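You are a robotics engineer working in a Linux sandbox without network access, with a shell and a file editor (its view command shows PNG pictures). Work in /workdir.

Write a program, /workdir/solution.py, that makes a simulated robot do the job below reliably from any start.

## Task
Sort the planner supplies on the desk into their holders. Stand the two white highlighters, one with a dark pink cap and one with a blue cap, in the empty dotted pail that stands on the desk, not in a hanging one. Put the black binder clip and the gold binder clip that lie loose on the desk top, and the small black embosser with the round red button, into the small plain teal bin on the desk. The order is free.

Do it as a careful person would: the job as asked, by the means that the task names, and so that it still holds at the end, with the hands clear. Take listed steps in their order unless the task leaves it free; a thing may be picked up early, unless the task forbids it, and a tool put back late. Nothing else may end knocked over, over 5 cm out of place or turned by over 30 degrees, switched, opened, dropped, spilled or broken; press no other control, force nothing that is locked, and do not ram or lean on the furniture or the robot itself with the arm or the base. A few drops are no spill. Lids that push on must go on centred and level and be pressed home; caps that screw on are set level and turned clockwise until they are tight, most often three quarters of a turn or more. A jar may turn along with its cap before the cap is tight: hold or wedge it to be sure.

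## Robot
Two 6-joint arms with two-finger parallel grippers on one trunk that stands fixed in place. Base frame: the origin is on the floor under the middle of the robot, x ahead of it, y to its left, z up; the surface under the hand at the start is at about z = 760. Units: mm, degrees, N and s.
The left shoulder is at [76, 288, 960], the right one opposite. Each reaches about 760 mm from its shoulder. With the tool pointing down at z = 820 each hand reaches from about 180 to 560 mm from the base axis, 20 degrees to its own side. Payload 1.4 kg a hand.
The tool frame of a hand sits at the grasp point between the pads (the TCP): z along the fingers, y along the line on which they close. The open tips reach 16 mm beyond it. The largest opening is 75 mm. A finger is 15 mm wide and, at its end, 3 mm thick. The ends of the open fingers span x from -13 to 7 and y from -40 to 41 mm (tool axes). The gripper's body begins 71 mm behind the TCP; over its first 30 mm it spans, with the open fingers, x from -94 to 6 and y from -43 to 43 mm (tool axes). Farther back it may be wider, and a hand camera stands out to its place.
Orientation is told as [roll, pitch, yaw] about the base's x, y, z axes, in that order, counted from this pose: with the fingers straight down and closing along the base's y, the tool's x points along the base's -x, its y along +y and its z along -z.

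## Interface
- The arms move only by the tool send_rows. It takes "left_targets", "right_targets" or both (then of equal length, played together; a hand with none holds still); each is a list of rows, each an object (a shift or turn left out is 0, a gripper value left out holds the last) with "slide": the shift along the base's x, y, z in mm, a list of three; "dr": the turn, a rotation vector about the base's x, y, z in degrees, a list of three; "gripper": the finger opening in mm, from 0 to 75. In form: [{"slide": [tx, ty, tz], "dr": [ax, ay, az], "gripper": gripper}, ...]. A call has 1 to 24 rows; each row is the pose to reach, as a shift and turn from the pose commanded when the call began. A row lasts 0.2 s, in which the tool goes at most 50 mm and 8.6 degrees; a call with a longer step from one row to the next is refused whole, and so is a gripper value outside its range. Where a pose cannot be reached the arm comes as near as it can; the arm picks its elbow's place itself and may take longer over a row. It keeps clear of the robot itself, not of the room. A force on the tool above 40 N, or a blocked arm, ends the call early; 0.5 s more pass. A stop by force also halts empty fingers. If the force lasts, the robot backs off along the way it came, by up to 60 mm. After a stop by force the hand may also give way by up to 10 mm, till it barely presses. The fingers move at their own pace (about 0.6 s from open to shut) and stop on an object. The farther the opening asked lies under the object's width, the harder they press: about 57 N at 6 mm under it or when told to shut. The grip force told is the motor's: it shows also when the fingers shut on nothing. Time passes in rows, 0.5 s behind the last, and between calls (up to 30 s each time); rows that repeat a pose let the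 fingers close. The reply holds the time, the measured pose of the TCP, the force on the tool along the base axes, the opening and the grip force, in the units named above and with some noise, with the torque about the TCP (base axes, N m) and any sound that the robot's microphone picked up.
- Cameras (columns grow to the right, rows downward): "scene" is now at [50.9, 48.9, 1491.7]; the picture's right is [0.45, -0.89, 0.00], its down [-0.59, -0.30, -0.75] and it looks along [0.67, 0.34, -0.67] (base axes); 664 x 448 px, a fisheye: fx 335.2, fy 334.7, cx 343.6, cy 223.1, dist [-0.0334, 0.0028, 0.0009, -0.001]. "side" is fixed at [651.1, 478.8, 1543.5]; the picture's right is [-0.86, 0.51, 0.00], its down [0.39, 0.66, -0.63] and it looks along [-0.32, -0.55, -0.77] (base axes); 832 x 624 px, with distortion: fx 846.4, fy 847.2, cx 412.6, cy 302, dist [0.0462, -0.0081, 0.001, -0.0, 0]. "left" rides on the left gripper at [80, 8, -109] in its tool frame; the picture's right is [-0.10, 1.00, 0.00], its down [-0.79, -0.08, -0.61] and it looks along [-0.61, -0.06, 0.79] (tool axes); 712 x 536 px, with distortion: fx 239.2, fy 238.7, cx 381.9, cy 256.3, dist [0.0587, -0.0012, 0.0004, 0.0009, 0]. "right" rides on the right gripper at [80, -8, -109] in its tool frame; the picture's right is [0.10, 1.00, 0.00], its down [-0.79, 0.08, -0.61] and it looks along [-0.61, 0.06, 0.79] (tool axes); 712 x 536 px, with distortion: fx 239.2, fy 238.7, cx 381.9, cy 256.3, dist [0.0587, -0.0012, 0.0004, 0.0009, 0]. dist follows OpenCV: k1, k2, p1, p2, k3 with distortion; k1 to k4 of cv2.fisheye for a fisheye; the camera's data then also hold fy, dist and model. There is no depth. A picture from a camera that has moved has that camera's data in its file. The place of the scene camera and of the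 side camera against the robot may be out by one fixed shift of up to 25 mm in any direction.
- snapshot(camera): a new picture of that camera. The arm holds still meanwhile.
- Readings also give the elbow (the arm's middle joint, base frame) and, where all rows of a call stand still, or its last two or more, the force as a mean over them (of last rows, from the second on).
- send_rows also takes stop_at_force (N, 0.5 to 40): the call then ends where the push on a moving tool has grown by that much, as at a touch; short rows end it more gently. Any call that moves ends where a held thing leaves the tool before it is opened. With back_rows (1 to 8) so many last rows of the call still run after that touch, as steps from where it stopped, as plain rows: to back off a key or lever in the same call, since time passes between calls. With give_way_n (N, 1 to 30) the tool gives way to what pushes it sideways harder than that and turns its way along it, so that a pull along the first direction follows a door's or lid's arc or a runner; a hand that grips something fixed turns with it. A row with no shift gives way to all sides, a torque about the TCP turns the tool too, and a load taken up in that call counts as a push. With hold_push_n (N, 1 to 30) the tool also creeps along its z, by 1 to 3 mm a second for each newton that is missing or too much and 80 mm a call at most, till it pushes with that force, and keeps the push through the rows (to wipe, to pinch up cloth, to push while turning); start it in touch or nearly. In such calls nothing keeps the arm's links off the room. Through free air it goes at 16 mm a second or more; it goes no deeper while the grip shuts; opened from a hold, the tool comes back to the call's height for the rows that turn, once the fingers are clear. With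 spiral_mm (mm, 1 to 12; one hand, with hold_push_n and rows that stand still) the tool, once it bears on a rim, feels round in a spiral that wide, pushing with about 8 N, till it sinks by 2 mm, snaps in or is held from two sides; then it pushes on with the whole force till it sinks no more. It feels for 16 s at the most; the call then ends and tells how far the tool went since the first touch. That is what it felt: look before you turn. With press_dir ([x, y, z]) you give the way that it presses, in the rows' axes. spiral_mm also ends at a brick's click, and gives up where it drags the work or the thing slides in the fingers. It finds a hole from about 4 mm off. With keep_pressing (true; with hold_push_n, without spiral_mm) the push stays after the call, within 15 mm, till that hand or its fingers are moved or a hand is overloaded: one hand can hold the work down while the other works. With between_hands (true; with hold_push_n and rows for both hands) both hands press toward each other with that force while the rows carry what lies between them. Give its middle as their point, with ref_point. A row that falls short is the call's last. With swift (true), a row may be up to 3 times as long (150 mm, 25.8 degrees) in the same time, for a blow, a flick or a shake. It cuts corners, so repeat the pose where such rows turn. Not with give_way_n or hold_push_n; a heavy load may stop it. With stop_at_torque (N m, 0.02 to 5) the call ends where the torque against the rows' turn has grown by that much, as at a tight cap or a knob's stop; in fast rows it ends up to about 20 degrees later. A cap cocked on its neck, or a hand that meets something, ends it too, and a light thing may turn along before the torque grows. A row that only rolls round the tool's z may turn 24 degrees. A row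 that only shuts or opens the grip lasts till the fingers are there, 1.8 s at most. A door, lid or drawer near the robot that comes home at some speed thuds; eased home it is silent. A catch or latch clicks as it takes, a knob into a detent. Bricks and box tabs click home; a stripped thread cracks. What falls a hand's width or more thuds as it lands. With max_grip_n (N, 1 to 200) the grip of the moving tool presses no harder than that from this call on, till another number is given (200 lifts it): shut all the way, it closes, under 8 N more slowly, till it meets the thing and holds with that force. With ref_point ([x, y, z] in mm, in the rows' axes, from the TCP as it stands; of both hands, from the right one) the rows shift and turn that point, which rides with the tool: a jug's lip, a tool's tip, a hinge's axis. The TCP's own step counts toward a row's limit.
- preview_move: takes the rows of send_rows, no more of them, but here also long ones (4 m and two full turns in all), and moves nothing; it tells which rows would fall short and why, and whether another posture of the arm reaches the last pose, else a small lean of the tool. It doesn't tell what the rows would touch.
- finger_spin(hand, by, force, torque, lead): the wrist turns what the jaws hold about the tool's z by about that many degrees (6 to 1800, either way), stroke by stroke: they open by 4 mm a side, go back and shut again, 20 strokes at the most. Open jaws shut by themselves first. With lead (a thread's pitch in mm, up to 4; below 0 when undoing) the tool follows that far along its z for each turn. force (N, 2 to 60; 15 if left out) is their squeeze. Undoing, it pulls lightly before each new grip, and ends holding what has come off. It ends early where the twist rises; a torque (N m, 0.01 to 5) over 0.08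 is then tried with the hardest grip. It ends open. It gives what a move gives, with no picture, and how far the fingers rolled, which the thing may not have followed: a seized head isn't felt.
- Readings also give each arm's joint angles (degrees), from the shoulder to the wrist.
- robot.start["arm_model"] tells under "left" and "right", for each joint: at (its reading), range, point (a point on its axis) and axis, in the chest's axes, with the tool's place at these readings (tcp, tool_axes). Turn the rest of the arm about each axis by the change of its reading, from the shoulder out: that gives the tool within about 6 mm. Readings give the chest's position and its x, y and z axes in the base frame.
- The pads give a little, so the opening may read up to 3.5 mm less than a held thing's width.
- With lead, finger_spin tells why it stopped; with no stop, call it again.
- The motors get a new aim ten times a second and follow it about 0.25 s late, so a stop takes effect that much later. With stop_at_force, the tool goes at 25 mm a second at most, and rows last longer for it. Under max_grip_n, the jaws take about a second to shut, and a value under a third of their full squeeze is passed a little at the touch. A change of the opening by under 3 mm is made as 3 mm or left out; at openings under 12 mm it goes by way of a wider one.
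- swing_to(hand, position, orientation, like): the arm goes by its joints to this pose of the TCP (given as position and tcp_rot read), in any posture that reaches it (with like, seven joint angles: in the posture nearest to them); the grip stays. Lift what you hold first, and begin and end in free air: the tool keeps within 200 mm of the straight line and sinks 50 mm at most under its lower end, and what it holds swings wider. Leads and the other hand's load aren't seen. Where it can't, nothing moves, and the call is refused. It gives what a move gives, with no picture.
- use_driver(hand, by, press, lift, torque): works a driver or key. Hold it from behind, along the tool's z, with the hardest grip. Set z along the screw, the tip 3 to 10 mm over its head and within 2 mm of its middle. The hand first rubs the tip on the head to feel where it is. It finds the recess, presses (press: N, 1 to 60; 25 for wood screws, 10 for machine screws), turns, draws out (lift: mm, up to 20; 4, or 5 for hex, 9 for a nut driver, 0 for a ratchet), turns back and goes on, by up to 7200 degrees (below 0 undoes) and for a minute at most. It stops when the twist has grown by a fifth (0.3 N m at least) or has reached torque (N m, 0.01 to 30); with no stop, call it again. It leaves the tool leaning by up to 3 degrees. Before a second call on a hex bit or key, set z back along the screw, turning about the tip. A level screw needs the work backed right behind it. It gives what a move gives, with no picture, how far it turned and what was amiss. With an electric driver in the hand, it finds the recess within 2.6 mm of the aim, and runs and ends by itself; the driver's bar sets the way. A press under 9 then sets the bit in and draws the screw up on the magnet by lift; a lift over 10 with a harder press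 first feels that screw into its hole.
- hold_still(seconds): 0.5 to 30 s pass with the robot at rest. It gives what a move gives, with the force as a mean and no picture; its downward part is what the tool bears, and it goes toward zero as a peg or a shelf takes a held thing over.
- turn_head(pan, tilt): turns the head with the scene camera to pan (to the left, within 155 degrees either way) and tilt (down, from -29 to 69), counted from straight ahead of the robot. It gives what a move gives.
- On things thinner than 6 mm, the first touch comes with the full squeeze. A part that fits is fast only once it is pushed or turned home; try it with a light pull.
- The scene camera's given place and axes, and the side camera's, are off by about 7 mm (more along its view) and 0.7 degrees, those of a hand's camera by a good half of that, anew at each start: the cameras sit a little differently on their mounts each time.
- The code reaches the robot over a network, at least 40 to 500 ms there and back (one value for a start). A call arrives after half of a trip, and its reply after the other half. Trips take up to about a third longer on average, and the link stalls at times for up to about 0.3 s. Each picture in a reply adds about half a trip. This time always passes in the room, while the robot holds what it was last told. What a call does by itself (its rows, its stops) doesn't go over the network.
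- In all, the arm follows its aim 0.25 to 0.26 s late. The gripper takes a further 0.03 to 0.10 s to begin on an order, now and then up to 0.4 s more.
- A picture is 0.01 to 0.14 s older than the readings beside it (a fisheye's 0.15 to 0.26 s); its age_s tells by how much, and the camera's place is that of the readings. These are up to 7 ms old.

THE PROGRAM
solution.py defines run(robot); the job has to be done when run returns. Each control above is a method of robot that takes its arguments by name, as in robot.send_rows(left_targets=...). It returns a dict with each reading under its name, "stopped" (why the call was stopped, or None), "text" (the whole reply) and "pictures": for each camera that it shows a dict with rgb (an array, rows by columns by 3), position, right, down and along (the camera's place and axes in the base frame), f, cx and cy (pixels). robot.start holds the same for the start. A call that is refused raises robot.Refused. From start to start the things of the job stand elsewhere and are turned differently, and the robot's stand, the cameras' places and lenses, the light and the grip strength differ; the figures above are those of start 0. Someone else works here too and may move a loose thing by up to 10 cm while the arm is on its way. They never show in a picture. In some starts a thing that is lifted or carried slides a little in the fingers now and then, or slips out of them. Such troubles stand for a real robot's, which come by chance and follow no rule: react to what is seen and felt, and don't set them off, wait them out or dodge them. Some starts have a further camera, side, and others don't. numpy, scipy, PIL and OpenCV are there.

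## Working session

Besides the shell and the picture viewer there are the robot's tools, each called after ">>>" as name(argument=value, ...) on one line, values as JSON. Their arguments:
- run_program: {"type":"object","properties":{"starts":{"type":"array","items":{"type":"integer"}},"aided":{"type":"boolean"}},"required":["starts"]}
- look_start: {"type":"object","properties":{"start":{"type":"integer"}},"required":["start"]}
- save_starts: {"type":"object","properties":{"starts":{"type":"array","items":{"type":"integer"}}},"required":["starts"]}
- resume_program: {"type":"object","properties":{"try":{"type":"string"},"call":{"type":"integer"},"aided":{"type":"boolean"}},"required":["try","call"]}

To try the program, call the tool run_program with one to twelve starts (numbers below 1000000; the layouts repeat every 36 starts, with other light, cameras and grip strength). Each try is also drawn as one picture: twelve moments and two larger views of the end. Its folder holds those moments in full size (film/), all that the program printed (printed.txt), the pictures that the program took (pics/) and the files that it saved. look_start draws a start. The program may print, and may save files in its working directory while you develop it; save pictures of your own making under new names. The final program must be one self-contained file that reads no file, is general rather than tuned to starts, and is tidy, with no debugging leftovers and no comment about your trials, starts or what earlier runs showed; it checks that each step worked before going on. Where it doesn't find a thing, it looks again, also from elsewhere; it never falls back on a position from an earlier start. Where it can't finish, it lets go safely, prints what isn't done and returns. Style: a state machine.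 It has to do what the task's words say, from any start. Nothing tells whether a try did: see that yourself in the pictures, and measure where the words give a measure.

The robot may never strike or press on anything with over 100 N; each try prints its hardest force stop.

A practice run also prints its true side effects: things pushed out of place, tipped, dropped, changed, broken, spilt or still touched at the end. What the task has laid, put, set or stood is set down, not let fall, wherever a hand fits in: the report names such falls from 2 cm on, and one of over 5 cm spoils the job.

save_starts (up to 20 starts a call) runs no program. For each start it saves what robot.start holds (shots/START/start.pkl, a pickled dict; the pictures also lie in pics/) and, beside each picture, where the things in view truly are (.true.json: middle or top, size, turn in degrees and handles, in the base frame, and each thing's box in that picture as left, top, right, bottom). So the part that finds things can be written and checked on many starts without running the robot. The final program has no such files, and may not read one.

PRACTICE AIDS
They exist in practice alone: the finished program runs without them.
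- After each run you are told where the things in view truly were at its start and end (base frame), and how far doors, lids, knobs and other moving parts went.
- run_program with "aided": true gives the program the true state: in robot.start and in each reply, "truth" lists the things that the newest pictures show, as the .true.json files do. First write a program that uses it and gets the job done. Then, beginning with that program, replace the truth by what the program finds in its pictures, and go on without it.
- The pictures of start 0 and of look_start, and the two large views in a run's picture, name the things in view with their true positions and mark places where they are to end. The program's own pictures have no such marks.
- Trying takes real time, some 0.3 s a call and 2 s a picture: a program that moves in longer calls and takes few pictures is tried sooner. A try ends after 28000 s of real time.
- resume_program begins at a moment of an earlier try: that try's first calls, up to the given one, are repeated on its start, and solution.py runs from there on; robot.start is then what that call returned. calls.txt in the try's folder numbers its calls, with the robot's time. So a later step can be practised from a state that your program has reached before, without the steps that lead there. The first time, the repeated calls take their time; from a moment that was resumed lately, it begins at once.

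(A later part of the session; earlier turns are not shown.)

```bash
cd /workdir && cat src/p3_vision.py
```

```text
# ---------------------------------------------------------------------------- pictures

# For each colour, the mix of red, green and blue that falls off at the edge of such a part.
EDGE_MIXES = {"teal": (-1, 1, 0), "red": (1, -1, 0), "pink": (1, -1, 0), "blue": (-1, 0, 1),
              "white": (-0.5, -0.5, 1), "gold": (1, 0, -1), "dark": (-0.3, -0.3, -0.3),
              "pale": (0.3, 0.3, 0.3)}

# After a twist t of the pose, the outline misses the edges by slopes @ t - misses sigmas.
Sighting = namedtuple("Sighting", "pose score slopes misses")
NOTHING = Sighting(None, 0, None, None)


def sample(image, pixels, order=1):
    return map_coordinates(image, [pixels[..., 1], pixels[..., 0]], order=order)


def told_pose(data):
    left, _, right = np.linalg.svd(np.array([data["right"], data["down"], data["along"]]).T)
    pose = shift(data["position"])
    pose[:3, :3] = left @ right
    return pose


class Picture:
    """A camera's picture, with maps of how well each pixel fits each of the things' colours."""

    def __init__(self, data, model):
        self.data, self.model, self.told = data, model, told_pose(data)
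        self.rgb = cv2.GaussianBlur(np.asarray(data["rgb"], np.float32), (0, 0), 0.6)
        self.colours, self.edges, self.shade = {}, {}, None

    def frames(self):
        return self.model.frames(self.told, self.model.errors)

    def camera(self):
        return np.matmul(*self.frames())

    def balance(self, desk_colour):
        """Makes the maps, with all colours taken relative to that of the desk."""
        rgb = self.rgb / desk_colour
        red, green, blue = np.moveaxis(np.log(rgb + 0.06), -1, 0)
        light, redness, blueness = rgb.mean(-1), red - green, blue - green
        colours = {"teal": ramp(redness, -0.15, -0.4) * ramp(blueness, 0.6, 0.35),
                   "blue": ramp(blueness, 0.35, 0.7) * ramp(redness, 0.2, 0),
                   "pink": ramp(redness, 0.25, 0.65) * ramp(blueness, -0.35, -0.1),
                   "red": ramp(redness, 0.7, 1.2) * ramp(blueness, 0.7, 0.4),
                   "gold": ramp(blueness, -0.25, -0.6) * ramp(redness, 1.0, 0.7)}
        colours = {name: fit * ramp(light, 0.05, 0.12) for name, fit in colours.items()}
        plain = 1 - np.max(list(colours.values()), 0)
        colours["white"] = plain * ramp(blueness - 0.15 * light, -0.08, 0.1) * ramp(light, 0.2, 0.4)
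        colours["dark"] = plain * ramp(light, 0.45, 0.18)
        self.colours, self.shade = colours, np.log(light + 0.1)
        colours["pale"] = plain * ramp(self.shade - cv2.GaussianBlur(self.shade, (0, 0), 6), 0, 0.25)
        self.edges = {name: rgb @ np.float32(mix) for name, mix in EDGE_MIXES.items()}

    def project(self, points):
        """Pixels for points in the camera's frame."""
        data, dist = self.data, self.data["dist"]
        x, y, z = np.moveaxis(points, -1, 0)
        off_axis = np.sqrt(x * x + y * y) + 1e-9
        if data["model"] == "fisheye":
            angle = np.arctan2(off_axis, z)
            scale = angle * np.polyval([*dist[::-1], 1], angle**2) / off_axis
            u, v = x * scale, y * scale
        else:
            z = np.maximum(z, off_axis / 3)
            x, y, square = x / z, y / z, (off_axis / z) ** 2
            scale = np.polyval([dist[4], dist[1], dist[0], 1], square)
            scale = scale + 2 * (dist[2] * y + dist[3] * x)
            u, v = x * scale + dist[3] * square, y * scale + dist[2] * square
        return np.stack([data["f"] * u + data["cx"], data["fy"] * v + data["cy"]], -1)


class View:
    """A picture as taken from a camera pose, with a mask of where nothing is in the way."""

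    def __init__(self, picture, camera, mask=None):
        self.picture, self.camera = picture, camera
        self.mask = np.ones(picture.rgb.shape[:2], np.uint8) if mask is None else mask

    def project(self, points):
        return self.picture.project((points - origin(self.camera)) @ self.camera[:3, :3])

    def pixels_per_mm(self, points):
        return self.picture.data["f"] / length(points - origin(self.camera))

    def without(self, hulls):
        """This view, with these convex sets of points masked out as well."""
        mask = self.mask.copy()
        for points in hulls:
            if (points.mean(0) - origin(self.camera)) @ self.camera[:3, 2] > 30:
                polygon = cv2.convexHull(self.project(points).round().astype(np.int32))
                cv2.fillConvexPoly(mask, polygon, 0)
                cv2.polylines(mask, [polygon], True, 0, 3)
        return View(self.picture, self.camera, mask)

    def shows(self, points):
        return sample(self.mask, self.project(points), order=0) > 0

    def outline(self, part, poses, count=24, facets=20):
        """Points evenly spread round a part's outline, with their pixels and outward normals."""
        corners = carry(poses, part.corners)
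        pixels = self.project(corners)
        angle = np.linspace(0, 2 * np.pi, facets + 1)
        each = np.arange(len(poses))[:, None]
        outermost = (np.c_[np.cos(angle), np.sin(angle)] @ pixels.swapaxes(1, 2)).argmax(-1)
        polygon, sides = corners[each, outermost], np.diff(pixels[each, outermost], axis=1)
        spans = length(sides) + 1e-9
        ends = spans.cumsum(1)
        stations = (np.arange(count) + 0.5) / count * ends[:, -1:]
        side = (ends[:, None] < stations[..., None]).sum(-1)
        back = ((ends[each, side] - stations) / spans[each, side])[..., None]
        points = back * polygon[each, side] + (1 - back) * polygon[each, side + 1]
        return points, self.project(points), unit(sides)[each, side][..., ::-1] * [1, -1]

    def shares_shown(self, shape, pose):
        return np.array([self.shows(self.outline(part, pose[None])[0]).mean()
                         for part in shape.parts])

    def looks_down_on(self, points):
        return unit(origin(self.camera) - points)[..., 2] > np.sin(22 * DEG)

    def score(self, shape, poses):
        """How much more of its colours a shape has within its outline than around; usually 1."""
        total, weight = 0, 0.15 * len(shape.parts)
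        for part in shape.parts:
            _, pixels, normals = self.outline(part, poses)
            outward = pixels - pixels.mean(1, keepdims=True)
            offsets = [-0.4 * outward, -1.3 * normals, 1.7 * normals, 2.5 * normals + 0.3 * outward]
            fits = sample(self.picture.colours[part.colour], pixels + np.array(offsets))
            shown = sample(self.mask, pixels, order=0)
            total = total + (np.tensordot([0.5, 0.5, -0.5, -0.7], fits, 1) * shown).mean(1)
            weight = weight + shown.mean(1)
        return 1.15 * total / weight / shape.usual_score

    def find(self, shape, poses, freedom):
        """The best match near any of these poses, which may be nudged by about freedom."""
        if len(poses) == 0:
            return NOTHING
        for scale in (1, 0.7, 0.4, 0.2):
            best = poses[np.argsort(-self.score(shape, poses))[:10]]
            steps = scale * freedom * DICE.normal(size=(150, 6))
            poses = np.concatenate([best, nudged(DICE.choice(best, len(steps)), steps)])
        return self.fit(shape, poses[self.score(shape, poses).argmax()], freedom)

    def likely(self, shape, poses):
        """Those of many poses that put each part near some of its colour, the best first."""
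        if len(poses) == 0:
            return poses
        total = 0
        for part in shape.parts:
            middles = carry(poses, part.corners.mean(0)[None])[:, 0]
            blur = 0.7 * part.corners.std(0).min() * np.median(self.pixels_per_mm(middles))
            colour = cv2.GaussianBlur(self.picture.colours[part.colour] * self.mask, (0, 0), blur)
            fits = sample(colour, self.project(middles))
            total = total + np.minimum(fits, 0.4 if part is shape.parts[0] else 0.15)
        order = np.argsort(-total, kind="stable")[:2000]
        return poses[order[total[order] > 0.14]]

    def edge_misses(self, part, pose, reach):
        """Rows of how a twist shifts an outline's point, and how far off the nearest edge is."""
        points, pixels, normals = (item[0] for item in self.outline(part, pose[None], 48, 120))
        offsets = np.arange(-reach - 1, reach + 1.01, 0.2)
        crossings = pixels[:, None] + offsets[:, None] * normals[:, None]
        profiles = sample(self.picture.edges[part.colour], crossings)
        falls = -5 * gaussian_filter1d(profiles, 4, order=1)
        misses, strength = offsets[falls.argmax(1)], falls.max(1)
        usable = sample(self.mask, crossings, order=0).all(1)
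        usable &= (abs(misses) < reach - 0.5) & (strength > 0.02)
        moved = carry(nudged(pose, 1e-4 * np.eye(6)) @ inverse(pose), points)
        slopes = ((self.project(moved) - pixels) * normals).sum(-1).T / 1e-4
        noise = 0.3 + 0.4 * self.pixels_per_mm(points) + 0.02 / strength.clip(0.02)
        return (np.c_[slopes, misses] / noise[:, None])[usable]

    def fit(self, shape, pose, freedom):
        """Draws the shape's outline onto the nearest edges of its colours."""
        step, total = np.zeros(6), np.zeros(6)
        for reach in (4, 3.5, 3, 3):
            pose = nudged(pose, step)
            rows = np.vstack([self.edge_misses(part, pose, reach) for part in shape.parts])
            step = np.zeros(6)
            for _ in range(3):
                weighted = rows / np.sqrt(5 + 5 * (rows[:, :6] @ step - rows[:, 6]) ** 2)[:, None]
                slopes, misses = weighted[:, :6], weighted[:, 6]
                step = np.linalg.solve(slopes.T @ slopes + np.diag(freedom**-2),
                                       slopes.T @ misses - total * freedom**-2)
            total += step
        reduced = np.linalg.qr(np.vstack([weighted, np.zeros((7, 7))]), mode="r")[:6]
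        return Sighting(pose, self.score(shape, pose[None])[0], reduced[:, :6], reduced[:, 6])

    def wire_scores(self, wires):
        """How much more clearly than usual a thin line runs along each of these curves."""
        pixels = self.project(wires)
        normals = unit(np.gradient(pixels, axis=-2))[..., ::-1] * [1, -1]
        across = (1.5 + 2 * self.pixels_per_mm(wires)[..., None]) * normals
        shades = sample(self.picture.shade, pixels + np.multiply.outer(np.arange(-5, 6) / 3, across))
        left, middle, right = shades[:-6], shades[3:-3], shades[6:]
        ridges = (abs(2 * middle - left - right) - abs(left - right)).max(0).clip(0, 0.5)
        shown = self.shows(wires) * (1 - sample(self.picture.colours["teal"], pixels))
        return ((ridges - (ridges * shown).sum() / (shown.sum() + 1)) * shown).mean(-1)
```

```bash
cd /workdir && cat src/p4_world.py
```

```text
# ---------------------------------------------------------------------------- what is known

# How far a search may nudge a pose, as twists.
ON_DESK = np.array([4, 4, 0.1, 0.1 * DEG, 0.1 * DEG, 15 * DEG])
NEARBY = np.array([2, 2, 2, 0.5 * DEG, 0.5 * DEG, 4 * DEG])
IN_FINGERS = np.array([5, 1, 5, 1.5 * DEG, 6 * DEG, 1.5 * DEG])
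IN_HOLDER = np.array([1.5, 1.5, 0.5, 1.5 * DEG, 1.5 * DEG, 8 * DEG])

# Scores that rule a thing out or confirm it where it is expected, or make it out anywhere.
MISSING, CONFIRMED, RECOGNISED = 0.3, 0.45, 0.7
BALL = 1.15 * globe(8)
FAR = 70.0


class World:
    """The places of the desk and the things, and the robot's errors, in one Kalman filter."""

    def __init__(self, models):
        self.bin, self.pail = Thing("bin", BIN), Thing("pail", PAIL)
        self.embosser = Thing("embosser", EMBOSSER, self.bin)
        self.pens = [Thing(f"{colour} highlighter", highlighter(colour), self.pail)
                     for colour in ("blue", "pink")]
        self.clips = [Thing("gold clip", binder_clip("gold"), self.bin),
                      Thing("black clip", binder_clip("dark"), self.bin)]
        self.bystanders = [Thing("plant", PLANT), Thing("tape", TAPE)]
        self.things = [self.bin, self.pail, *self.pens, self.embosser, *self.bystanders,
                       *self.clips]
        self.models = models
        members = models + self.things
        ends = np.cumsum([len(member.spread) for member in members])
        self.slots = {member: slice(end - len(member.spread), end)
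                      for member, end in zip(members, ends)}
        self.covariance = np.diag(np.concatenate([member.spread for member in members]) ** 2)
        self.desk = None
        self.desk_colours = {}

    def on_desk(self, *left_out):
        return [thing for thing in self.things
                if thing.place is Place.DESK and thing not in left_out]

    def contents(self, holder):
        return [thing for thing in self.things
                if thing.place is Place.HOLDER and thing.holder is holder]

    def fixtures(self):
        return ([(self.desk, solid) for solid in FURNITURE.values() if self.desk is not None]
                + [(np.eye(4), solid) for solid in ROBOT_STAND])

    def obstacles(self, *left_out):
        """Each solid that the arms have to avoid, with its pose."""
        things = self.on_desk() + self.contents(self.pail) + self.contents(self.bin)
        return self.fixtures() + solids_of([thing for thing in things if thing not in left_out])

    def loosen(self, member, spread):
        slot = self.slots[member]
        self.covariance[slot, slot] += np.diag(spread**2)

    def put(self, thing, pose):
        """Takes a thing to lie on the desk at about this pose, forgetting where it was."""
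        for inside in self.contents(thing):
            inside.pose = shift(origin(pose) - origin(thing.pose)) @ inside.pose
        turns = bearing((inverse(thing.pose) @ pose)[:3, 0]) / (2 * np.pi) * thing.shape.turns
        still_valid = 1 if length(origin(pose) - origin(thing.pose)) < 15 else 0.05
        thing.turn_votes = still_valid * np.roll(thing.turn_votes, -round(turns))
        thing.place, thing.pose = Place.DESK, pose
        self.covariance[self.slots[thing]] = self.covariance[:, self.slots[thing]] = 0
        self.loosen(thing, thing.spread)

    def appearances(self, view, thing, steps):
        """Where a thing (None: the tool) seems to be, were the estimates off by these steps."""
        model = view.picture.model
        carrier, mount = model.frames(view.picture.told, model.errors + steps[:, self.slots[model]])
        poses = carrier if thing is None else nudged(thing.pose, steps[:, self.slots[thing]])
        return view.camera @ inverse(carrier @ mount) @ poses

    def absorb(self, view, thing, sighting):
        """Corrects all estimates by a sighting, unless it contradicts them."""
        size = len(self.covariance)
        step, probes = np.zeros(size), 1e-5 * np.eye(size + 1, size, -1)
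        noise = (25 if thing in self.bystanders else 1) * np.eye(6)
        for _ in range(2):
            twists = twist_between(sighting.pose, self.appearances(view, thing, step + probes))
            slopes = sighting.slopes @ (twists[1:] - twists[0]).T / 1e-5
            news = sighting.misses - sighting.slopes @ twists[0] + slopes @ step
            trust = inverse(slopes @ self.covariance @ slopes.T + noise)
            gain = self.covariance @ slopes.T @ trust
            step = gain @ news
        TRACE("chi", thing, news @ trust @ news)
        if news @ trust @ news > 35:
            return False
        kept = np.eye(size) - gain @ slopes
        self.covariance = kept @ self.covariance @ kept.T + gain @ noise @ gain.T
        for model in self.models:
            model.errors = model.errors + step[self.slots[model]]
        for other in self.on_desk():
            other.pose = nudged(other.pose, step[self.slots[other]])
        return True

    def expected(self, view, thing, shape):
        """The best match of a thing among the poses that the estimates leave open."""
        steps = DICE.multivariate_normal(np.zeros(len(self.covariance)), self.covariance, 400,
                                         check_valid="ignore", method="eigh")
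        steps *= np.linspace(0, 2, len(steps))[:, None]
        return view.find(shape, self.appearances(view, thing, steps), NEARBY)

    def anywhere(self, view, thing):
        """The best match of a thing on the free part of the worktop."""
        taken = self.fixtures() + [(other.pose, other.shape.solids[0]._replace(wall=0))
                                   for other in self.on_desk(thing, *self.pens, *self.clips)]

        def free(spots):
            return clearances(balls(spots + 10 * Z, 0)[:, None], taken).min(0) > 12

        spots = xyz(DICE.uniform(*WORKTOP.x, 80000), DICE.uniform(*WORKTOP.y, 80000), 0)
        spots = carry(self.desk, spots[edge_margin(spots) > -5])
        spots = spots[free(spots) & view.looks_down_on(spots)]
        poses = shift(spots) @ turn(Z, DICE.uniform(0, 2 * np.pi, len(spots)))
        sighting = view.find(thing.shape, view.likely(thing.shape, poses), ON_DESK)
        return sighting if sighting.score > 0 and free(origin(sighting.pose))[0] else NOTHING

    def locate(self, view, thing):
        """Looks for a thing where it was, then all over; whether it is seen, None if unclear."""
        view.camera = view.picture.camera()
        view = view.without([hull for other in self.on_desk(thing) for hull in other.hulls()])
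        near, far, plain_sight = NOTHING, NOTHING, True
        middle = thing.hulls()[0].mean(0, keepdims=True)
        if thing.place is Place.DESK:
            shares = view.shares_shown(thing.shape, thing.pose)
            if shares.mean() < 0.3:
                return None
            plain_sight = shares[0] > 0.5 and view.looks_down_on(origin(thing.pose))
            self.loosen(thing, thing.drift)
            near = self.expected(view, thing, thing.shape)
        if plain_sight and near.score < RECOGNISED:
            far = self.anywhere(view, thing)
        elif plain_sight and thing in self.clips:
            turned = thing.pose @ turn(Z, np.linspace(-90, 90, 30) * DEG)
            far = view.find(thing.shape, turned, ON_DESK / 2)
        TRACE("score", thing, near, far)
        rival = CONFIRMED if thing.place is Place.HOLDER else near.score
        if (far.score > max(RECOGNISED, 0.5 * rival + 0.6, rival + 0.1)
                and view.shares_shown(thing.shape, far.pose).min() > 0.5):
            self.put(thing, far.pose)
            return self.absorb(view, thing, far)
        if near.score < CONFIRMED:
            lit = sample(view.picture.colours["dark"], view.project(middle))[0] < 0.5
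            return False if plain_sight and lit and near.score < MISSING else None
        if self.absorb(view, thing, near):
            return True
        self.put(thing, thing.pose)
        return self.absorb(view, thing, near)

    def find_desk(self, view):
        """Fits the desk's front edge to where its bright top borders on the dark floor."""
        points = np.linspace(DESK_EDGE[:-1], DESK_EDGE[1:], 30)

        def pose(values):
            return shift(xyz(values[..., 0], values[..., 1], DESK_Z)) @ turn(Z, values[..., 2])

        def cost(values):
            total = 0
            for width in (4, 12, 30):
                sides = np.array([carry(pose(values), (points + way * INWARD).reshape(-1, 3))
                                  for way in (width, -width)])
                inner, outer = sample(view.picture.shade, view.project(sides))
                steps = ramp(inner - outer, 0.1, 0.6) * ramp(inner, -0.9, -0.5)
                total = total + ((0.3 - steps) * view.shows(sides).all(0)).mean(1)
            return total

        values, least = cheapest(cost, [(100, 500), (-350, 350), (-1.1, 1.1)], 8000, 14)
        LOG("desk", values[:2], round(values[2] / DEG, 1), round(least, 2))
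        if least < -0.6:
            self.desk = pose(values)

    def find_wires(self, view, thing):
        """Turns a thing so that its wires lie where the pictures so far show thin lines."""
        angles = np.linspace(0, 2 * np.pi, thing.shape.turns, endpoint=False)
        poses = thing.pose @ turn(Z, angles)
        wires = carry(poses[:, None], thing.shape.wires)
        thing.turn_votes += view.wire_scores(wires).mean(1)
        TRACE("handle", thing, view.wire_scores(wires).mean(1))
        best = (thing.turn_votes + 0.002 * np.cos(angles)).argmax()
        thing.pose, thing.turn_votes = poses[best], np.roll(thing.turn_votes, -best)

    def find_fingertips(self, picture, gap):
        """Learns how the camera sits on the hand from where it shows the fingertips."""
        roots = carry(picture.frames()[0], grid([-20, 7], [-70, 70], [-13, -50]))
        view = View(picture, picture.camera()).without([roots])
        sighting = self.expected(view, None, fingertips(gap))
        TRACE("score", None, sighting, NOTHING)
        if sighting.score > CONFIRMED:
            self.absorb(view, None, sighting)

    def find_in_holder(self, view, thing):
        """Looks for a thing through the opening of its holder."""
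        view = view.without([hull for mate in self.contents(thing.holder) for hull in mate.hulls()])
        hull, shape, count = thing.holder.hulls()[0], thing.shape, 10000
        opening = view.mask - view.without([hull[hull[:, 2] > hull[:, 2].mean()]]).mask
        view = View(view.picture, view.camera, view.without([hull]).mask | opening)
        spin = turn(Z, DICE.uniform(0, 2 * np.pi, count))
        if thing in self.pens:
            shape = shape._replace(parts=[shape.parts[0], shape.parts[1]._replace(colour="pale")])
            foot = DICE.uniform([-27, -27, HOLDER_FLOOR], [27, 27, HOLDER_FLOOR], (count, 3))
            poses = (spin @ shift(foot) @ tipped(unit(PAIL_REST - foot)) @ shift(67.5 * Z)
                     @ turn(Y, DICE.choice([-90, 90], count) * DEG) @ shift(-6.5 * Z))
        else:
            spots = DICE.uniform([-36, -28, HOLDER_FLOOR], [36, 28, 12], (count, 3))
            poses = shift(spots) @ spin @ turn(DICE.normal(0, 10 * DEG, (count, 3)))
        sighting = view.find(shape, view.likely(shape, thing.holder.pose @ poses), IN_HOLDER)
        TRACE("inside", thing, sighting)
        if sighting.score > (CONFIRMED if thing.place is Place.RELEASED else RECOGNISED):
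            thing.place, thing.pose = Place.HOLDER, sighting.pose

    def open_view(self, picture, robot_balls):
        """A view of the picture with the robot masked out and the colours set by the desk's."""
        hulls = [row[:3] + row[3] * BALL for row in robot_balls]
        hulls += [grid([0, ROBOT_PLATE.x[1]], [y, y + 82], ROBOT_PLATE.z[1])
                  for y in np.arange(*ROBOT_PLATE.y, 82)]
        view = View(picture, picture.camera()).without(hulls)
        if self.desk is None:
            spots = grid(np.linspace(350, 550, 20), np.linspace(-250, 200, 20), DESK_Z)
        else:
            spots = carry(self.desk, grid(np.linspace(20, 370, 25), np.linspace(-360, 160, 30), 0))
        bare = view.without([hull for thing in self.on_desk() for hull in thing.hulls()])
        spots = spots[bare.shows(spots)]
        if len(spots) > 12:
            columns, rows = view.project(spots).astype(int).T
            self.desk_colours[picture.model] = np.median(picture.rgb[rows, columns], 0) + 1
        picture.balance(self.desk_colours.get(picture.model, picture.rgb.mean((0, 1)) + 1))
        self.loosen(picture.model, picture.model.drift)
        return view

    def observe(self, view):
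        """Updates the things; maps each to whether it is seen on the desk, None if unclear."""
        seen = dict.fromkeys(self.things)
        for thing in self.things:
            if thing.missing() and thing.held is not None and seen[thing.holder]:
                self.find_in_holder(view, thing)
            if thing.missing() or thing.place is Place.DESK:
                seen[thing] = self.locate(view, thing)
        view.camera = view.picture.camera()
        for thing in self.things:
            if seen[thing] and thing.shape.turns > 1:
                self.find_wires(view, thing)
        return seen


def find_in_fingers(view, thing):
    """Updates how a thing sits in the hand whose camera gave this view, if it has clearly slid."""
    view = View(view.picture, view.picture.frames()[1], view.mask)

    def slid(amounts):
        return nudged(np.eye(4), amounts * IN_FINGERS) @ thing.held

    def cost(amounts):
        return 0.06 * length(amounts) - view.score(thing.shape, slid(amounts))

    seeds = np.linspace(0, 2, 500)[:, None] * DICE.normal(size=(500, 6))
    amounts, least = cheapest(cost, [(-5, 5)] * 6, 0, 5, [seeds])
    TRACE("held", thing, Sighting(slid(amounts), -least, 0, 0), -cost(seeds[:1])[0])
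    if -least > RECOGNISED:
        thing.held = slid(amounts)


def solids_of(things):
    return [(thing.pose, solid) for thing in things for solid in thing.shape.solids]


def clearances(rows, obstacles):
    """For each (pose, solid), how near the nearest of these balls comes to it, FAR at most."""
    flat = np.ascontiguousarray(rows.reshape(-1, 4).T, np.float32)
    lows, highs = flat[:3] - flat[3], flat[:3] + flat[3]
    result = np.full((len(obstacles), flat.shape[1] // rows.shape[-2]), FAR)
    for nearest, (pose, solid) in zip(result, obstacles):
        box = carry(pose, grid(*solid[:3])).astype(np.float32)[..., None]
        close = np.flatnonzero(((highs > box.min(0) - FAR) & (lows < box.max(0) + FAR)).all(0))
        local = (flat[:3, close].T - origin(pose)) @ pose[:3, :3]
        np.minimum.at(nearest, close // rows.shape[-2], solid.distance(local) - flat[3, close])
    return result.reshape((len(obstacles),) + rows.shape[:-2])
```

```bash
cd /workdir && cat src/p5_plan.py
```

```text
# ---------------------------------------------------------------------------- planning

# A straight stroke of the tool from hover to end, with the widest finger gap that it needs.
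Stroke = namedtuple("Stroke", "hover end gap")

# A plan is a choice of values for a Pickup or a SetDown, with the stroke and cost they give.
Plan = namedtuple("Plan", "cost stroke choices values")
COMFORTABLE, TOLERABLE = 5.0, 20.0
LET_GO = 9.0

# Joint motions that bend a way: swing the arm, and tilt the upper arm, forearm or hand alone.
DETOURS = np.array([[1, 0, 0, 0, 0, 0], [0, 1, -1, 0, 0, 0], [0, 0, 1, -1, 0, 0],
                    [0, 0, 0, 1, 0, 0]])


def crowding(room, wanted):
    """The cost of clearances: small while they are below wanted, steep once they near a touch."""
    return ramp(room, wanted, 0) ** 2 + excess(3, room)


def desk_room(rows):
    """The clearance of balls over the desk; small ones count as clear even when they touch it."""
    return (rows[..., 2] - 1.25 * rows[..., 3]).min(-1) - DESK_Z + 10


def strain(model, joints):
    """The cost of joints near or beyond the ends of their ranges."""
    return crowding(3 - model.overreach(joints), 15)


def reach(model, tools):
    joints, short = model.joints_for(tools)
    return joints, strain(model, joints) + short


def pinch_width(shape, held):
    return np.ptp(carry(held, shape.parts[0].corners)[..., 1], axis=-1)


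def swept(model, stroke, stations, *load):
    """The balls of arm, hand and load at stations along a stroke, and the cost of reaching it."""
    joints, cost = reach(model, np.array([stroke.hover, stroke.end]))
    hover, end = model.body(joints, hand_balls(stroke.gap), *load)
    return hover + np.multiply.outer(stations, end - hover), cost.max(0)


class Choices:
    """A family of strokes, given by ranges of values that rate() turns into strokes and costs."""

    ranges = ()

    def rate(self, values):
        raise NotImplementedError

    def plan(self, values):
        strokes, costs = self.rate(values[None])
        return Plan(costs[0], Stroke(*(item[0] for item in strokes)), self, values)

    def best(self, seed, leeway):
        """The best plan whose values differ from the seed by this share of the ranges at most."""
        low, high = np.array(self.ranges).T
        ranges = np.clip(seed + np.outer([-leeway, leeway], high - low), low, high).T
        draws, rounds = (500, 16) if leeway > 0.5 else (100, 4)
        return self.plan(cheapest(lambda v: self.rate(v)[1], ranges, draws, rounds, [seed])[0])


class Pickup(Choices):
    """The ways for one arm to grip a thing, facing it from one side."""

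    def __init__(self, world, model, thing, side):
        self.world, self.model, self.thing, self.side = world, model, thing, side
        pinch = thing.shape.pinch
        self.ranges = [(-pinch.play, pinch.play), (-25 * DEG, 65 * DEG), (-15 * DEG, 15 * DEG),
                       (-pinch.slide, pinch.slide), (pinch.beyond, 10), (-40 * DEG, 70 * DEG),
                       (10, 28)]

    def rate(self, values):
        skew, pitch, roll, slide, beyond, slant, slack = values.T
        shape, pose, pinch = self.thing.shape, self.thing.pose, self.thing.shape.pinch
        upright = turn(Z, bearing(pose[:3, 0]) + pinch.facing + self.side + skew) @ turn(X, roll)
        end = (shift(carry(pose, pinch.point + xyz(slide, 0, 0))) @ upright @ turn(Y, -pitch)
               @ DOWN @ shift(xyz(0, 0, -beyond)))
        gap = np.minimum(pinch_width(shape, inverse(end) @ pose) + slack, 75)
        rise = excess(DESK_Z + 0.5, bottom(carry_balls(end, hand_balls(gap)[:, :-len(PALM)])))
        end = shift(xyz(0, 0, rise)) @ end
        stroke = Stroke(shift(75 * (upright @ turn(Y, -slant))[:, :3, 2]) @ end, end, gap)
        rows, cost = swept(self.model, stroke, [0, 0.4, 0.75, 1])
        room = clearances(rows, self.world.obstacles(self.thing))
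        cost += crowding(room.min(1), 18).sum(0) + crowding(room[:, 0].min(0), 35)
        cost += crowding(desk_room(rows[-1]), 10) + (rise / 4) ** 2
        cost += 0.3 * np.sin(2 * skew) ** 2 + 0.15 * np.sin(skew) ** 2
        cost += ramp(slack, 28, 10) ** 2 + (beyond - pinch.beyond) / 15
        cost += 0.3 * pitch**2 + 4 * roll**2 + 0.2 * slant**2 + excess(slant, pitch + 10 * DEG)
        return stroke, cost


class SetDown(Choices):
    """The ways for one arm to set a thing down in a holder or, with none, on the desk."""

    def __init__(self, world, model, thing, holder):
        self.world, self.model, self.thing, self.holder = world, model, thing, holder
        if holder is None:
            lean, area, drop, sidestep, self.rise = 0.5, [(60, 260), (-380, 120)], (1, 1), 0, 60
        elif holder is world.pail:
            lean, area, drop, sidestep, self.rise = 22 * DEG, [(-32, 32)] * 2, (5, 10), 45, 135
        else:
            lean = (28 if thing in world.clips else 7) * DEG
            area, drop, sidestep, self.rise = [(-35, 35)] * 2, (3, 40), 0, 90
        self.ranges = [(-np.pi, np.pi), (-lean, lean), (-lean, lean), *area, drop,
                       (-sidestep, sidestep), (-sidestep, sidestep)]

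    def floor(self):
        return self.holder.pose @ shift(HOLDER_FLOOR * Z) if self.holder else self.world.desk

    def levelled(self, held):
        """The attitude of the tool, nearest to straight down, with the load the right way up."""
        up = held[..., :3, 2]
        if self.holder is self.world.pail:
            up = held[..., :3, 0] * np.where(inverse(held)[..., :1, 3] < 0, -1, 1)
        elif self.holder and self.thing in self.world.clips:
            up = -Z
        return inverse(tipped(up @ DOWN[:3, :3])) @ DOWN

    def rate(self, values, held=None):
        held = self.thing.held if held is None else held
        heading, roll, pitch, x, y, drop, ahead, aside = values.T
        spot = carry(self.floor(), xyz(x, y, drop))
        facing = turn(Z, bearing(spot - self.model.foot) + heading)
        attitude = facing @ turn(X, roll) @ turn(Y, -pitch) @ self.levelled(held)
        load = carry_balls(held, self.thing.shape.balls)
        hanging = carry_balls(attitude, load)
        end = shift(spot - xyz(*hanging[..., :2].mean(1).T, bottom(hanging))) @ attitude
        hover = shift(origin(facing @ shift(xyz(ahead, aside, self.rise)))) @ end
        stroke = Stroke(hover, end, pinch_width(self.thing.shape, held) + LET_GO + 0 * drop)
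        rows, cost = swept(self.model, stroke, [0, 0.2, 0.35, 0.5, 0.64, 0.78, 0.9, 1], load)
        mates = self.world.contents(self.holder)
        room = clearances(rows, self.world.obstacles(self.thing, *mates))
        cost += crowding(room.min(1), 16 if self.holder else 60).sum(0)
        cost += 0.5 * crowding(room[:, 0].min(0), 30) + crowding(desk_room(rows[-1]), 10)
        cost += 0.3 * crowding(clearances(rows, solids_of(mates)).min(1), 6).sum(0).clip(0, 5)
        cost += 0.03 * heading**2 + (0.6 if self.holder else 20) * (roll**2 + pitch**2)
        cost += (drop / 30) ** 2 + excess(drop, 17) / 8
        return stroke, cost + self.dislike(origin(end @ held), mates)

    def dislike(self, spots, mates):
        """Keeps one end of the bin free for the embosser, and a stop on the desk in easy reach."""
        if self.holder is None:
            return (length(spots[:, :2] - [360, 0.3 * self.model.foot[1]]) / 150) ** 2
        if self.thing not in self.world.clips:
            return 0
        to_bin = inverse(self.floor())
        along = carry(to_bin, spots)[:, 0]
        end = sum((to_bin @ mate.pose)[0, 3] * (1 if mate in self.world.clips else -5)
                  for mate in mates)
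        return (30 - (along * np.sign(end) if mates else abs(along))) / 60


def plan_errand(pickup, set_down):
    """The least cost of a grip and a set-down that go together, and the values for each."""
    count = len(pickup.ranges)

    def cost(values):
        stroke, total = pickup.rate(values[:, :count])
        return total + set_down.rate(values[:, count:], inverse(stroke.end) @ pickup.thing.pose)[1]

    values, least = cheapest(cost, pickup.ranges + set_down.ranges, 600, 22)
    return least, values[:count], values[count:]


def plan_view(world, model, riders, spot, stance):
    """Joints from which the hand camera sees a spot, as near to the stance as is safe.

    A stance is the hand's turn and tilt and the camera's distance from the spot."""
    obstacles, sight_line = world.obstacles(), np.linspace(0.25, 1, 14)[:, None]

    def pose(values):
        turned, tilted, far, ahead = values.T
        attitude = turn(Z, bearing(spot - model.foot) + turned) @ turn(Y, -tilted) @ DOWN
        in_tool = origin(model.mount) + xyz(far * np.sin(ahead), 0, far * np.cos(ahead))
        return shift(spot) @ attitude @ shift(-in_tool)

    def cost(values):
        joints, total = reach(model, pose(values))
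        rows = model.body(joints, *riders)
        room = np.minimum(clearances(rows, obstacles).min(0), desk_room(rows))
        rays = spot + sight_line * (origin(pose(values) @ model.mount) - spot)[:, None]
        blocked = clearances(np.pad(rays, [(0, 0), (0, 0), (0, 1)]), obstacles).min(0)
        off = (values - [*stance, -0.1]) / [1.5, 1, 200, 0.5]
        return total + 2 * crowding(room - 35, 35) + ramp(blocked, 20, 0) + (off**2).sum(1)

    ranges = [(-2, 2), (-20 * DEG, 80 * DEG), (190, 480), (-0.3, 0.05)]
    return model.joints_for(pose(cheapest(cost, ranges, 300, 6)[0][None])[0])[0]


def plan_way(world, model, riders, start, goal):
    """Joints along a smooth way from start to goal, and by how many mm it cuts into anything."""
    along = np.linspace(0, 1, 33)[:, None]
    along = along - 0.1 * np.sin(2 * np.pi * along)
    bulges = np.hstack([15 * along * (1 - along) ** 5, 16 * (along * (1 - along)) ** 2,
                        15 * along**5 * (1 - along)])
    obstacles = world.obstacles()

    def way(values):
        return start + along * (goal - start) + bulges @ values.reshape(-1, 3, 4) @ DETOURS

    def room(rows):
        least = np.minimum(clearances(rows, obstacles).min(0), desk_room(rows) - 10)
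        unavoidable = np.minimum(least[:, :1] + 200 * along.T, least[:, -1:] + 200 * (1 - along.T))
        return least + excess(20, unavoidable)

    def cost(values):
        joints = way(values)
        rows = model.body(joints, *riders)
        each = crowding(room(rows) - 8, 42) + 0.3 * strain(model, joints)
        if len(riders) > 1:
            load = carry(inverse(world.desk), rows[..., -len(riders[1]):, :3].mean(-2))
            each += 0.5 * ramp(edge_margin(load), 70, -70) + (excess(load[..., 2], 100) / 400) ** 2
        return each.mean(1) + 0.4 * each[:, 2:-2].max(1) + 0.3 * (values**2).sum(1)

    seeds = np.linspace(0, 1, 100)[:, None] * DICE.uniform(-0.4, 0.4, (100, 12))
    joints = way(cheapest(cost, [(-0.7, 0.7)] * 12, 0, 8, [seeds], enough=0.04)[0])
    return joints[0], excess(0, room(model.body(joints, *riders)).min())
```

```bash
cd /workdir && cat src/p6_job.py
```

```text
# ---------------------------------------------------------------------------- moving

class Setback(Exception):
    """A step did not go as planned."""


class Arm:
    """One arm: its readings, what it holds, and moves in terms of the tool's true pose."""

    def __init__(self, robot, name, side):
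        self.robot, self.name, self.reading = robot, name, robot.start
        self.commanded = self.read_pose()
        camera = told_pose(robot.start["pictures"][name])
        self.model = ArmModel(side, inverse(self.commanded) @ camera)
        self.load = None

    def read_pose(self):
        roll, pitch, yaw = np.radians(self.reading[f"{self.name}_tcp_rot"])
        place = shift(self.reading[f"{self.name}_position"])
        return place @ turn(Z, yaw) @ turn(Y, pitch) @ turn(X, roll) @ DOWN

    def joints(self):
        return self.model.solve(self.read_pose())[0]

    def lead(self):
        """How far the command is ahead of the soft joints."""
        return self.model.solve(self.commanded)[0] - self.joints()

    def tool(self):
        return self.model.true_chain(self.joints(), self.model.errors)[-1]

    def gap(self):
        return self.reading[f"{self.name}_finger_gap"]

    def holds(self):
        """Whether the load is still between the fingers."""
        return self.load is not None and self.gap() > 5

    def riders(self, gap=None):
        """Balls that fill the hand, when it opens to gap, and its load, in the tool frame."""
        load = [carry_balls(self.load.held, self.load.shape.balls)] if self.load else []
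        return [hand_balls(max(self.gap(), gap or 0)), *load]

    def send(self, poses, gap=None, **options):
        rows = [{"slide": step[:3].tolist(), "dr": np.degrees(step[3:]).tolist()}
                for step in twist_between(self.commanded, poses)]
        if gap is not None:
            rows[0]["gripper"] = float(min(gap, 75))
        try:
            self.reading = self.robot.send_rows(**{f"{self.name}_targets": rows}, **options)
        except self.robot.Refused as refusal:
            raise Setback(f"a move was refused: {refusal}") from refusal
        self.commanded = poses[-1]
        TRACE("sent", None, self, len(rows))
        if self.reading["stopped"] or "out of reach" in self.reading["text"]:
            self.commanded = self.read_pose()
            raise Setback(self.reading["stopped"] or f"the {self.name} arm fell short")

    def follow(self, way, pace, gap=None):
        """Goes along a list of joints at up to pace mm a row, easing in and out of each call."""
        tools = self.model.chain(way)[-1]
        rows = np.r_[0, np.cumsum(apart(tools[:-1], tools[1:], pace, 7.5 * DEG) + 1e-6)]
        calls = int(np.ceil(rows[-1] / 22))
        speeds = np.r_[0.3, 0.7, np.ones(int(excess(np.ceil(rows[-1] / calls), 2))), 0.7, 0.3]
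        for call in range(calls):
            stations = (call + speeds.cumsum() / speeds.sum()) * rows[-1] / calls
            joints = np.array([np.interp(stations, rows, column) for column in way.T]).T
            self.send(self.model.chain(joints)[-1], gap)

    def glide(self, target, pace=12):
        """Moves the tool straight to a pose, with the command kept as far ahead as it is."""
        twists = np.linspace(0, 1, 12)[:, None] * twist_between(self.tool(), target)
        self.follow(self.model.joints_for(nudged(self.tool(), twists))[0] + self.lead(), pace)
        TRACE("glide", None, self, target)

    def pressing(self):
        """Whether the tool stays farther above its command than friction alone would keep it."""
        return origin(self.read_pose() - self.commanded)[2] > 11

    def settle(self, target, tolerance):
        for _ in range(3):
            if apart(self.tool(), target, tolerance, 3 * DEG) > 1 and not self.pressing():
                self.glide(target)

    def set_fingers(self, gap, **options):
        self.send(np.array([self.commanded] * 2), gap, **options)


# ---------------------------------------------------------------------------- the job

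State = enum.Enum("State", "ORIENT CALIBRATE SURVEY CHOOSE SEARCH APPROACH GRIP LIFT SIGHT CARRY "
                           "LOWER RELEASE VERIFY RECOVER FINISH DONE")

HEAD_TILT = 58
CALIBRATION_STANCES = [(0, 10 * DEG, 380), (-70 * DEG, 15 * DEG, 300), (0, 60 * DEG, 330),
                       (70 * DEG, 15 * DEG, 300)]
LOOKING_STANCES = [(0, 0, 270), (70 * DEG, 20 * DEG, 270), (-70 * DEG, 20 * DEG, 270)]
MOST_TRIES, MOST_SETBACKS, MOST_STEPS = 7, 20, 300


class Job:
    """The state machine: each state is a method that does one step and names the next state."""

    def __init__(self, robot):
        self.robot, self.head = robot, HeadModel()
        self.arms = [Arm(robot, "left", 1), Arm(robot, "right", -1)]
        self.world = World([self.head] + [arm.model for arm in self.arms])
        self.supplies = [*self.world.clips, *self.world.pens, self.world.embosser]
        self.tries, self.searches, self.setbacks = Counter(), Counter(), 0
        self.views_to_take = [(arm, stance) for arm in self.arms for stance in CALIBRATION_STANCES]
        self.arm, self.thing = self.arms[0], None
        self.plan = self.next_plan = self.way_out = None

    def run(self):
        state, steps = State.ORIENT, 0
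        while state is not State.DONE:
            LOG("\n==", state.name, self.thing and self.thing.name, self.arm.name)
            try:
                state = getattr(self, state.name.lower())()
            except Setback as setback:
                print(f"{state.name.lower()}: {setback}")
                self.setbacks += 1
                state = State.RECOVER
            steps += 1
            if state is not State.DONE and (self.setbacks > MOST_SETBACKS or steps > MOST_STEPS):
                state = State.FINISH

    # ------------------------------------------------------------------------ means

    def view_from(self, arm=None):
        """Takes a picture with an arm's camera or the head's, and notes what it shows in hand."""
        name, model = (arm.name, arm.model) if arm else ("scene", self.head)
        picture = Picture(self.robot.snapshot(camera=name)["pictures"][name], model)
        bodies = [each.model.body(each.joints(), hand_balls(each.gap())) for each in self.arms]
        view = self.world.open_view(picture, np.vstack(bodies))
        TRACE("view", None, self, view)
        if arm and arm.load and self.way_out is None:
            find_in_fingers(view, arm.load)
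        elif arm and not arm.load and arm.gap() > 25:
            self.world.find_fingertips(picture, arm.gap())
        if self.arm.load:
            self.arm.load.pose = self.arm.tool() @ self.arm.load.held
            view = view.without(self.arm.load.hulls())
        return view

    def look(self, arm=None):
        return self.world.observe(self.view_from(arm))

    def travel(self, arm, goal, gap=None):
        """Takes an arm through free air to these joints, once the other arm is out of the way."""
        if goal is not arm.model.parked:
            self.park(*(other for other in self.arms if other is not arm))
        for _ in range(3):
            way, cut = plan_way(self.world, arm.model, arm.riders(gap), arm.joints(), goal)
            if cut == 0:
                lead = np.outer(np.linspace(1, 0, len(way)), arm.lead())
                return arm.follow(way + lead, 28 if arm.load else 42, gap)
        raise Setback(f"no free way for the {arm.name} arm")

    def park(self, *arms):
        for arm in arms:
            if abs(arm.joints() - arm.model.parked).max() > 6 * DEG:
                self.travel(arm, arm.model.parked)

    def face(self, arm, spot, stance):
        """Points an arm's camera at a spot and looks; tells which things it shows on the desk."""
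        gap = None if arm.load else 75
        self.travel(arm, plan_view(self.world, arm.model, arm.riders(gap), spot, stance), gap)
        return self.look(arm)

    def nearest_arm(self, spot):
        return min(self.arms, key=lambda arm: length(spot - arm.model.foot))

    def go_to_hover(self, gap=None):
        self.travel(self.arm, self.arm.model.joints_for(self.plan.stroke.hover)[0], gap)

    def aim(self, watched, leeway=0.0):
        """Looks at the watched thing and updates the plan; tells whether the plan still fits."""
        seen = self.look(self.arm).get(watched, True)
        if not seen and (leeway or seen is False):
            from_head = self.look()[watched]
            if not from_head and False in (seen, from_head):
                raise Setback(f"the {watched.name} is not where it was")
        old, choices = self.plan, self.plan.choices
        self.plan = choices.plan(old.values)
        if apart(self.plan.stroke.end, old.stroke.end, 20 if leeway else 12, 20 * DEG) > 1:
            return False
        if leeway:
            self.plan = choices.best(old.values, leeway)
        LOG(" cost", round(old.cost, 2), round(self.plan.cost, 2), self.plan.values)
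        return self.plan.cost < max(old.cost + 4, 2 * COMFORTABLE)

    def close_in(self, watched):
        """Goes down the stroke in stages, aiming anew at each; backs out if the plan is void."""
        def station(share):
            hover, end, _ = self.plan.stroke
            return nudged(hover, share * twist_between(hover, end))

        if self.aim(watched, leeway=0.06):
            self.arm.settle(station(0), 8)
            self.way_out = station(0)
            self.arm.glide(station(0.2))
            self.arm.glide(station(0.55))
            if self.aim(watched):
                self.arm.settle(station(0.55), 5)
                self.arm.glide(station(0.88))
                self.arm.settle(station(1), 1.6)
                if self.aim(watched):
                    self.arm.settle(station(1), 3)
                    return True
        self.back_out()
        return False

    def back_out(self):
        if self.way_out is not None:
            self.arm.glide(self.way_out, 16)
            self.way_out = None

    def stop_on_desk(self):
        """A plan to lay the load down on a free part of the desk."""
        choices = SetDown(self.world, self.arm.model, self.arm.load, None)
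        return choices.best(np.mean(choices.ranges, 1), 1)

    def best_errand(self, thing, holder):
        """The cheapest way to take a thing there: its cost, the arm, and the two plans."""
        errands = []
        for arm in self.arms:
            set_down = SetDown(self.world, arm.model, thing, holder)
            for side in (0, np.pi):
                pickup = Pickup(self.world, arm.model, thing, side)
                cost, first, second = plan_errand(pickup, set_down)
                errands.append((cost, arm, pickup.plan(first), Plan(cost, None, set_down, second)))
        LOG(" errands", thing.name, holder and holder.name, [round(float(e[0]), 1) for e in errands])
        return min(errands, key=lambda errand: errand[0])

    # ------------------------------------------------------------------------ states

    def orient(self):
        """Parks the arms, finds the desk and turns the head to it."""
        self.park(*self.arms)
        for pan in (0, -35, 35):
            self.robot.turn_head(pan=pan, tilt=HEAD_TILT)
            view = self.view_from()
            self.world.find_desk(view)
            if self.world.desk is not None:
                facing = np.degrees(bearing(origin(self.world.desk @ shift([200, -120, 0]))))
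                if abs(facing - pan) > 15:
                    self.robot.turn_head(pan=float(facing), tilt=HEAD_TILT)
                    view = self.view_from()
                self.world.observe(view)
                return State.CALIBRATE
        print("The desk was not found.")
        return State.FINISH

    def calibrate(self):
        """Looks at the things from several postures of each arm, which shows the arms' errors."""
        if not self.views_to_take:
            return State.SURVEY
        arm, stance = self.views_to_take.pop(0)
        spot = origin(self.world.desk @ shift([170, -130 + 0.25 * arm.model.foot[1], 0]))
        self.face(arm, spot, stance)
        return State.CALIBRATE

    def survey(self):
        """Looks over the whole desk with the arms out of the way, also for things put away."""
        self.park(*self.arms)
        view = self.view_from()
        for thing, seen in self.world.observe(view).items():
            if thing.place is Place.HOLDER:
                self.world.locate(view, thing)
            elif seen is False and thing in self.world.on_desk(*self.world.bystanders):
                thing.place = Place.UNKNOWN
        self.world.find_desk(view)
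        return State.CHOOSE

    def choose(self):
        """Picks the next thing and plans its errand, if need be with a stop on the desk."""
        due = [thing for thing in self.supplies
               if thing.place is not Place.HOLDER and self.tries[thing] < MOST_TRIES]
        for thing in [self.world.bin, self.world.pail, *due]:
            if thing.missing() and self.searches[thing] < 2:
                self.thing = thing
                return State.SEARCH
        errands = []
        for thing in due:
            if thing.place is thing.holder.place is Place.DESK:
                errands.append(self.best_errand(thing, thing.holder))
                if errands[-1][0] > COMFORTABLE:
                    cost, *rest = self.best_errand(thing, None)
                    errands.append((cost + 2.5, *rest))
                if errands[-1][0] < COMFORTABLE:
                    break
        errands = [errand for errand in errands if errand[0] < TOLERABLE]
        if not errands:
            return State.FINISH
        _, self.arm, self.plan, self.next_plan = min(errands, key=lambda errand: errand[0])
        self.thing = self.plan.choices.thing
        self.tries[self.thing] += 1
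        return State.APPROACH

    def search(self):
        """Looks for a missing thing from close by, first where it was last and in its holder."""
        thing = self.thing
        spots = carry(self.world.desk, grid([90, 300], [-380, -130, 120], 0))
        if self.tries[thing]:
            spots = [xyz(*origin(thing.pose)[:2], DESK_Z), origin(thing.holder.pose), *spots]
        self.searches[thing] += 1
        for spot in spots:
            self.face(self.nearest_arm(spot), spot, LOOKING_STANCES[self.searches[thing] - 1])
            if not thing.missing():
                self.searches[thing] = 0
                break
        return State.CHOOSE

    def approach(self):
        self.go_to_hover(self.plan.stroke.gap)
        return State.GRIP if self.close_in(self.thing) else State.CHOOSE

    def grip(self):
        arm, thing = self.arm, self.thing
        arm.set_fingers(0, max_grip_n=thing.shape.pinch.force)
        held = inverse(arm.tool()) @ thing.pose
        if not 0.55 < arm.gap() / pinch_width(thing.shape, held) < 1.4:
            thing.place = Place.UNKNOWN
            raise Setback(f"the fingers missed the {thing.name}")
        thing.held = shift(-carry(held, thing.shape.pinch.point[None])[0, 1] * Y) @ held
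        arm.load, thing.place = thing, Place.HAND
        return State.LIFT

    def lift(self):
        self.back_out()
        self.look(self.arm)
        if not self.arm.holds():
            raise Setback(f"the {self.thing.name} did not come along")
        return State.SIGHT if self.next_plan.choices.holder is self.world.pail else State.CARRY

    def sight(self):
        """Makes sure of the holder's place before the hand comes too near to see it."""
        holder = self.thing.holder
        spot = origin(holder.pose) + 40 * Z
        if not any(self.face(self.arm, spot, stance)[holder] for stance in LOOKING_STANCES):
            holder.place = Place.UNKNOWN
        return State.CARRY

    def carry(self):
        """Plans the set-down for the way the thing really sits in the fingers, and goes there."""
        self.plan = self.next_plan = self.next_plan.choices.best(self.next_plan.values, 1)
        if self.tries[self.thing] > MOST_TRIES or self.thing.holder.place is Place.UNKNOWN:
            self.plan = self.stop_on_desk()
        elif self.plan.cost > COMFORTABLE:
            stop = self.stop_on_desk()
            if stop.cost + COMFORTABLE + self.tries[self.thing] < self.plan.cost:
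                self.plan = stop
        LOG(" cost", round(self.plan.cost, 2), self.plan.values)
        self.go_to_hover()
        return State.LOWER

    def lower(self):
        if self.close_in(self.plan.choices.holder):
            return State.RELEASE
        self.tries[self.thing] += 0.5
        return State.CARRY

    def release(self):
        arm, thing = self.arm, self.thing
        if not arm.holds():
            raise Setback(f"the {thing.name} has left the fingers")
        pose, holder = arm.tool() @ thing.held, self.plan.choices.holder
        self.world.put(thing, shift(xyz(*origin(pose)[:2], DESK_Z)) @ turn(Z, bearing(pose[:3, 0])))
        if holder:
            thing.place = Place.RELEASED
        arm.load = None
        arm.set_fingers(arm.gap() + LET_GO)
        self.back_out()
        return State.VERIFY if holder else State.SURVEY

    def verify(self):
        """Looks into the holder until the thing shows there, or on the desk beside it."""
        spot = origin(self.thing.holder.pose) + 40 * Z
        for arm, stance in zip([self.arm, self.nearest_arm(spot)], LOOKING_STANCES):
            if self.thing.missing():
                self.face(arm, spot, stance)
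        return State.SURVEY

    def recover(self):
        """Gets the hand clear after a setback, and goes on with or without its load."""
        arm = self.arm
        if arm.load and not arm.holds():
            arm.load.place, arm.load.pose = Place.UNKNOWN, arm.tool() @ arm.load.held
            arm.load = None
        if arm.load is None and self.way_out is not None:
            arm.set_fingers(self.plan.stroke.gap)
        try:
            self.back_out()
        finally:
            self.way_out = None
        if arm.load:
            self.tries[arm.load] += 1
            return State.SIGHT
        return State.ORIENT if self.world.desk is None else State.CALIBRATE

    def finish(self):
        """Leaves the hands empty and clear, and tells what is not done."""
        try:
            if self.arm.holds():
                self.back_out()
                self.plan = self.stop_on_desk()
                self.go_to_hover()
                self.way_out = self.plan.stroke.hover
                self.arm.settle(self.plan.stroke.end, 3)
                self.release()
            self.back_out()
            self.park(*self.arms)
        except Setback as setback:
            print(f"The hands could not be cleared: {setback}")
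        for thing in self.supplies:
            if thing.place is Place.HOLDER and thing.holder.place is Place.DESK:
                print(f"Done: the {thing.name} is in the {thing.holder.name}.")
            elif thing.place in (Place.HOLDER, Place.RELEASED):
                print(f"Not seen: the {thing.name} was put in the {thing.holder.name}.")
            else:
                print(f"Not done: the {thing.name} is not in the {thing.holder.name}.")
        return State.DONE


def run(robot):
    Job(robot).run()
```

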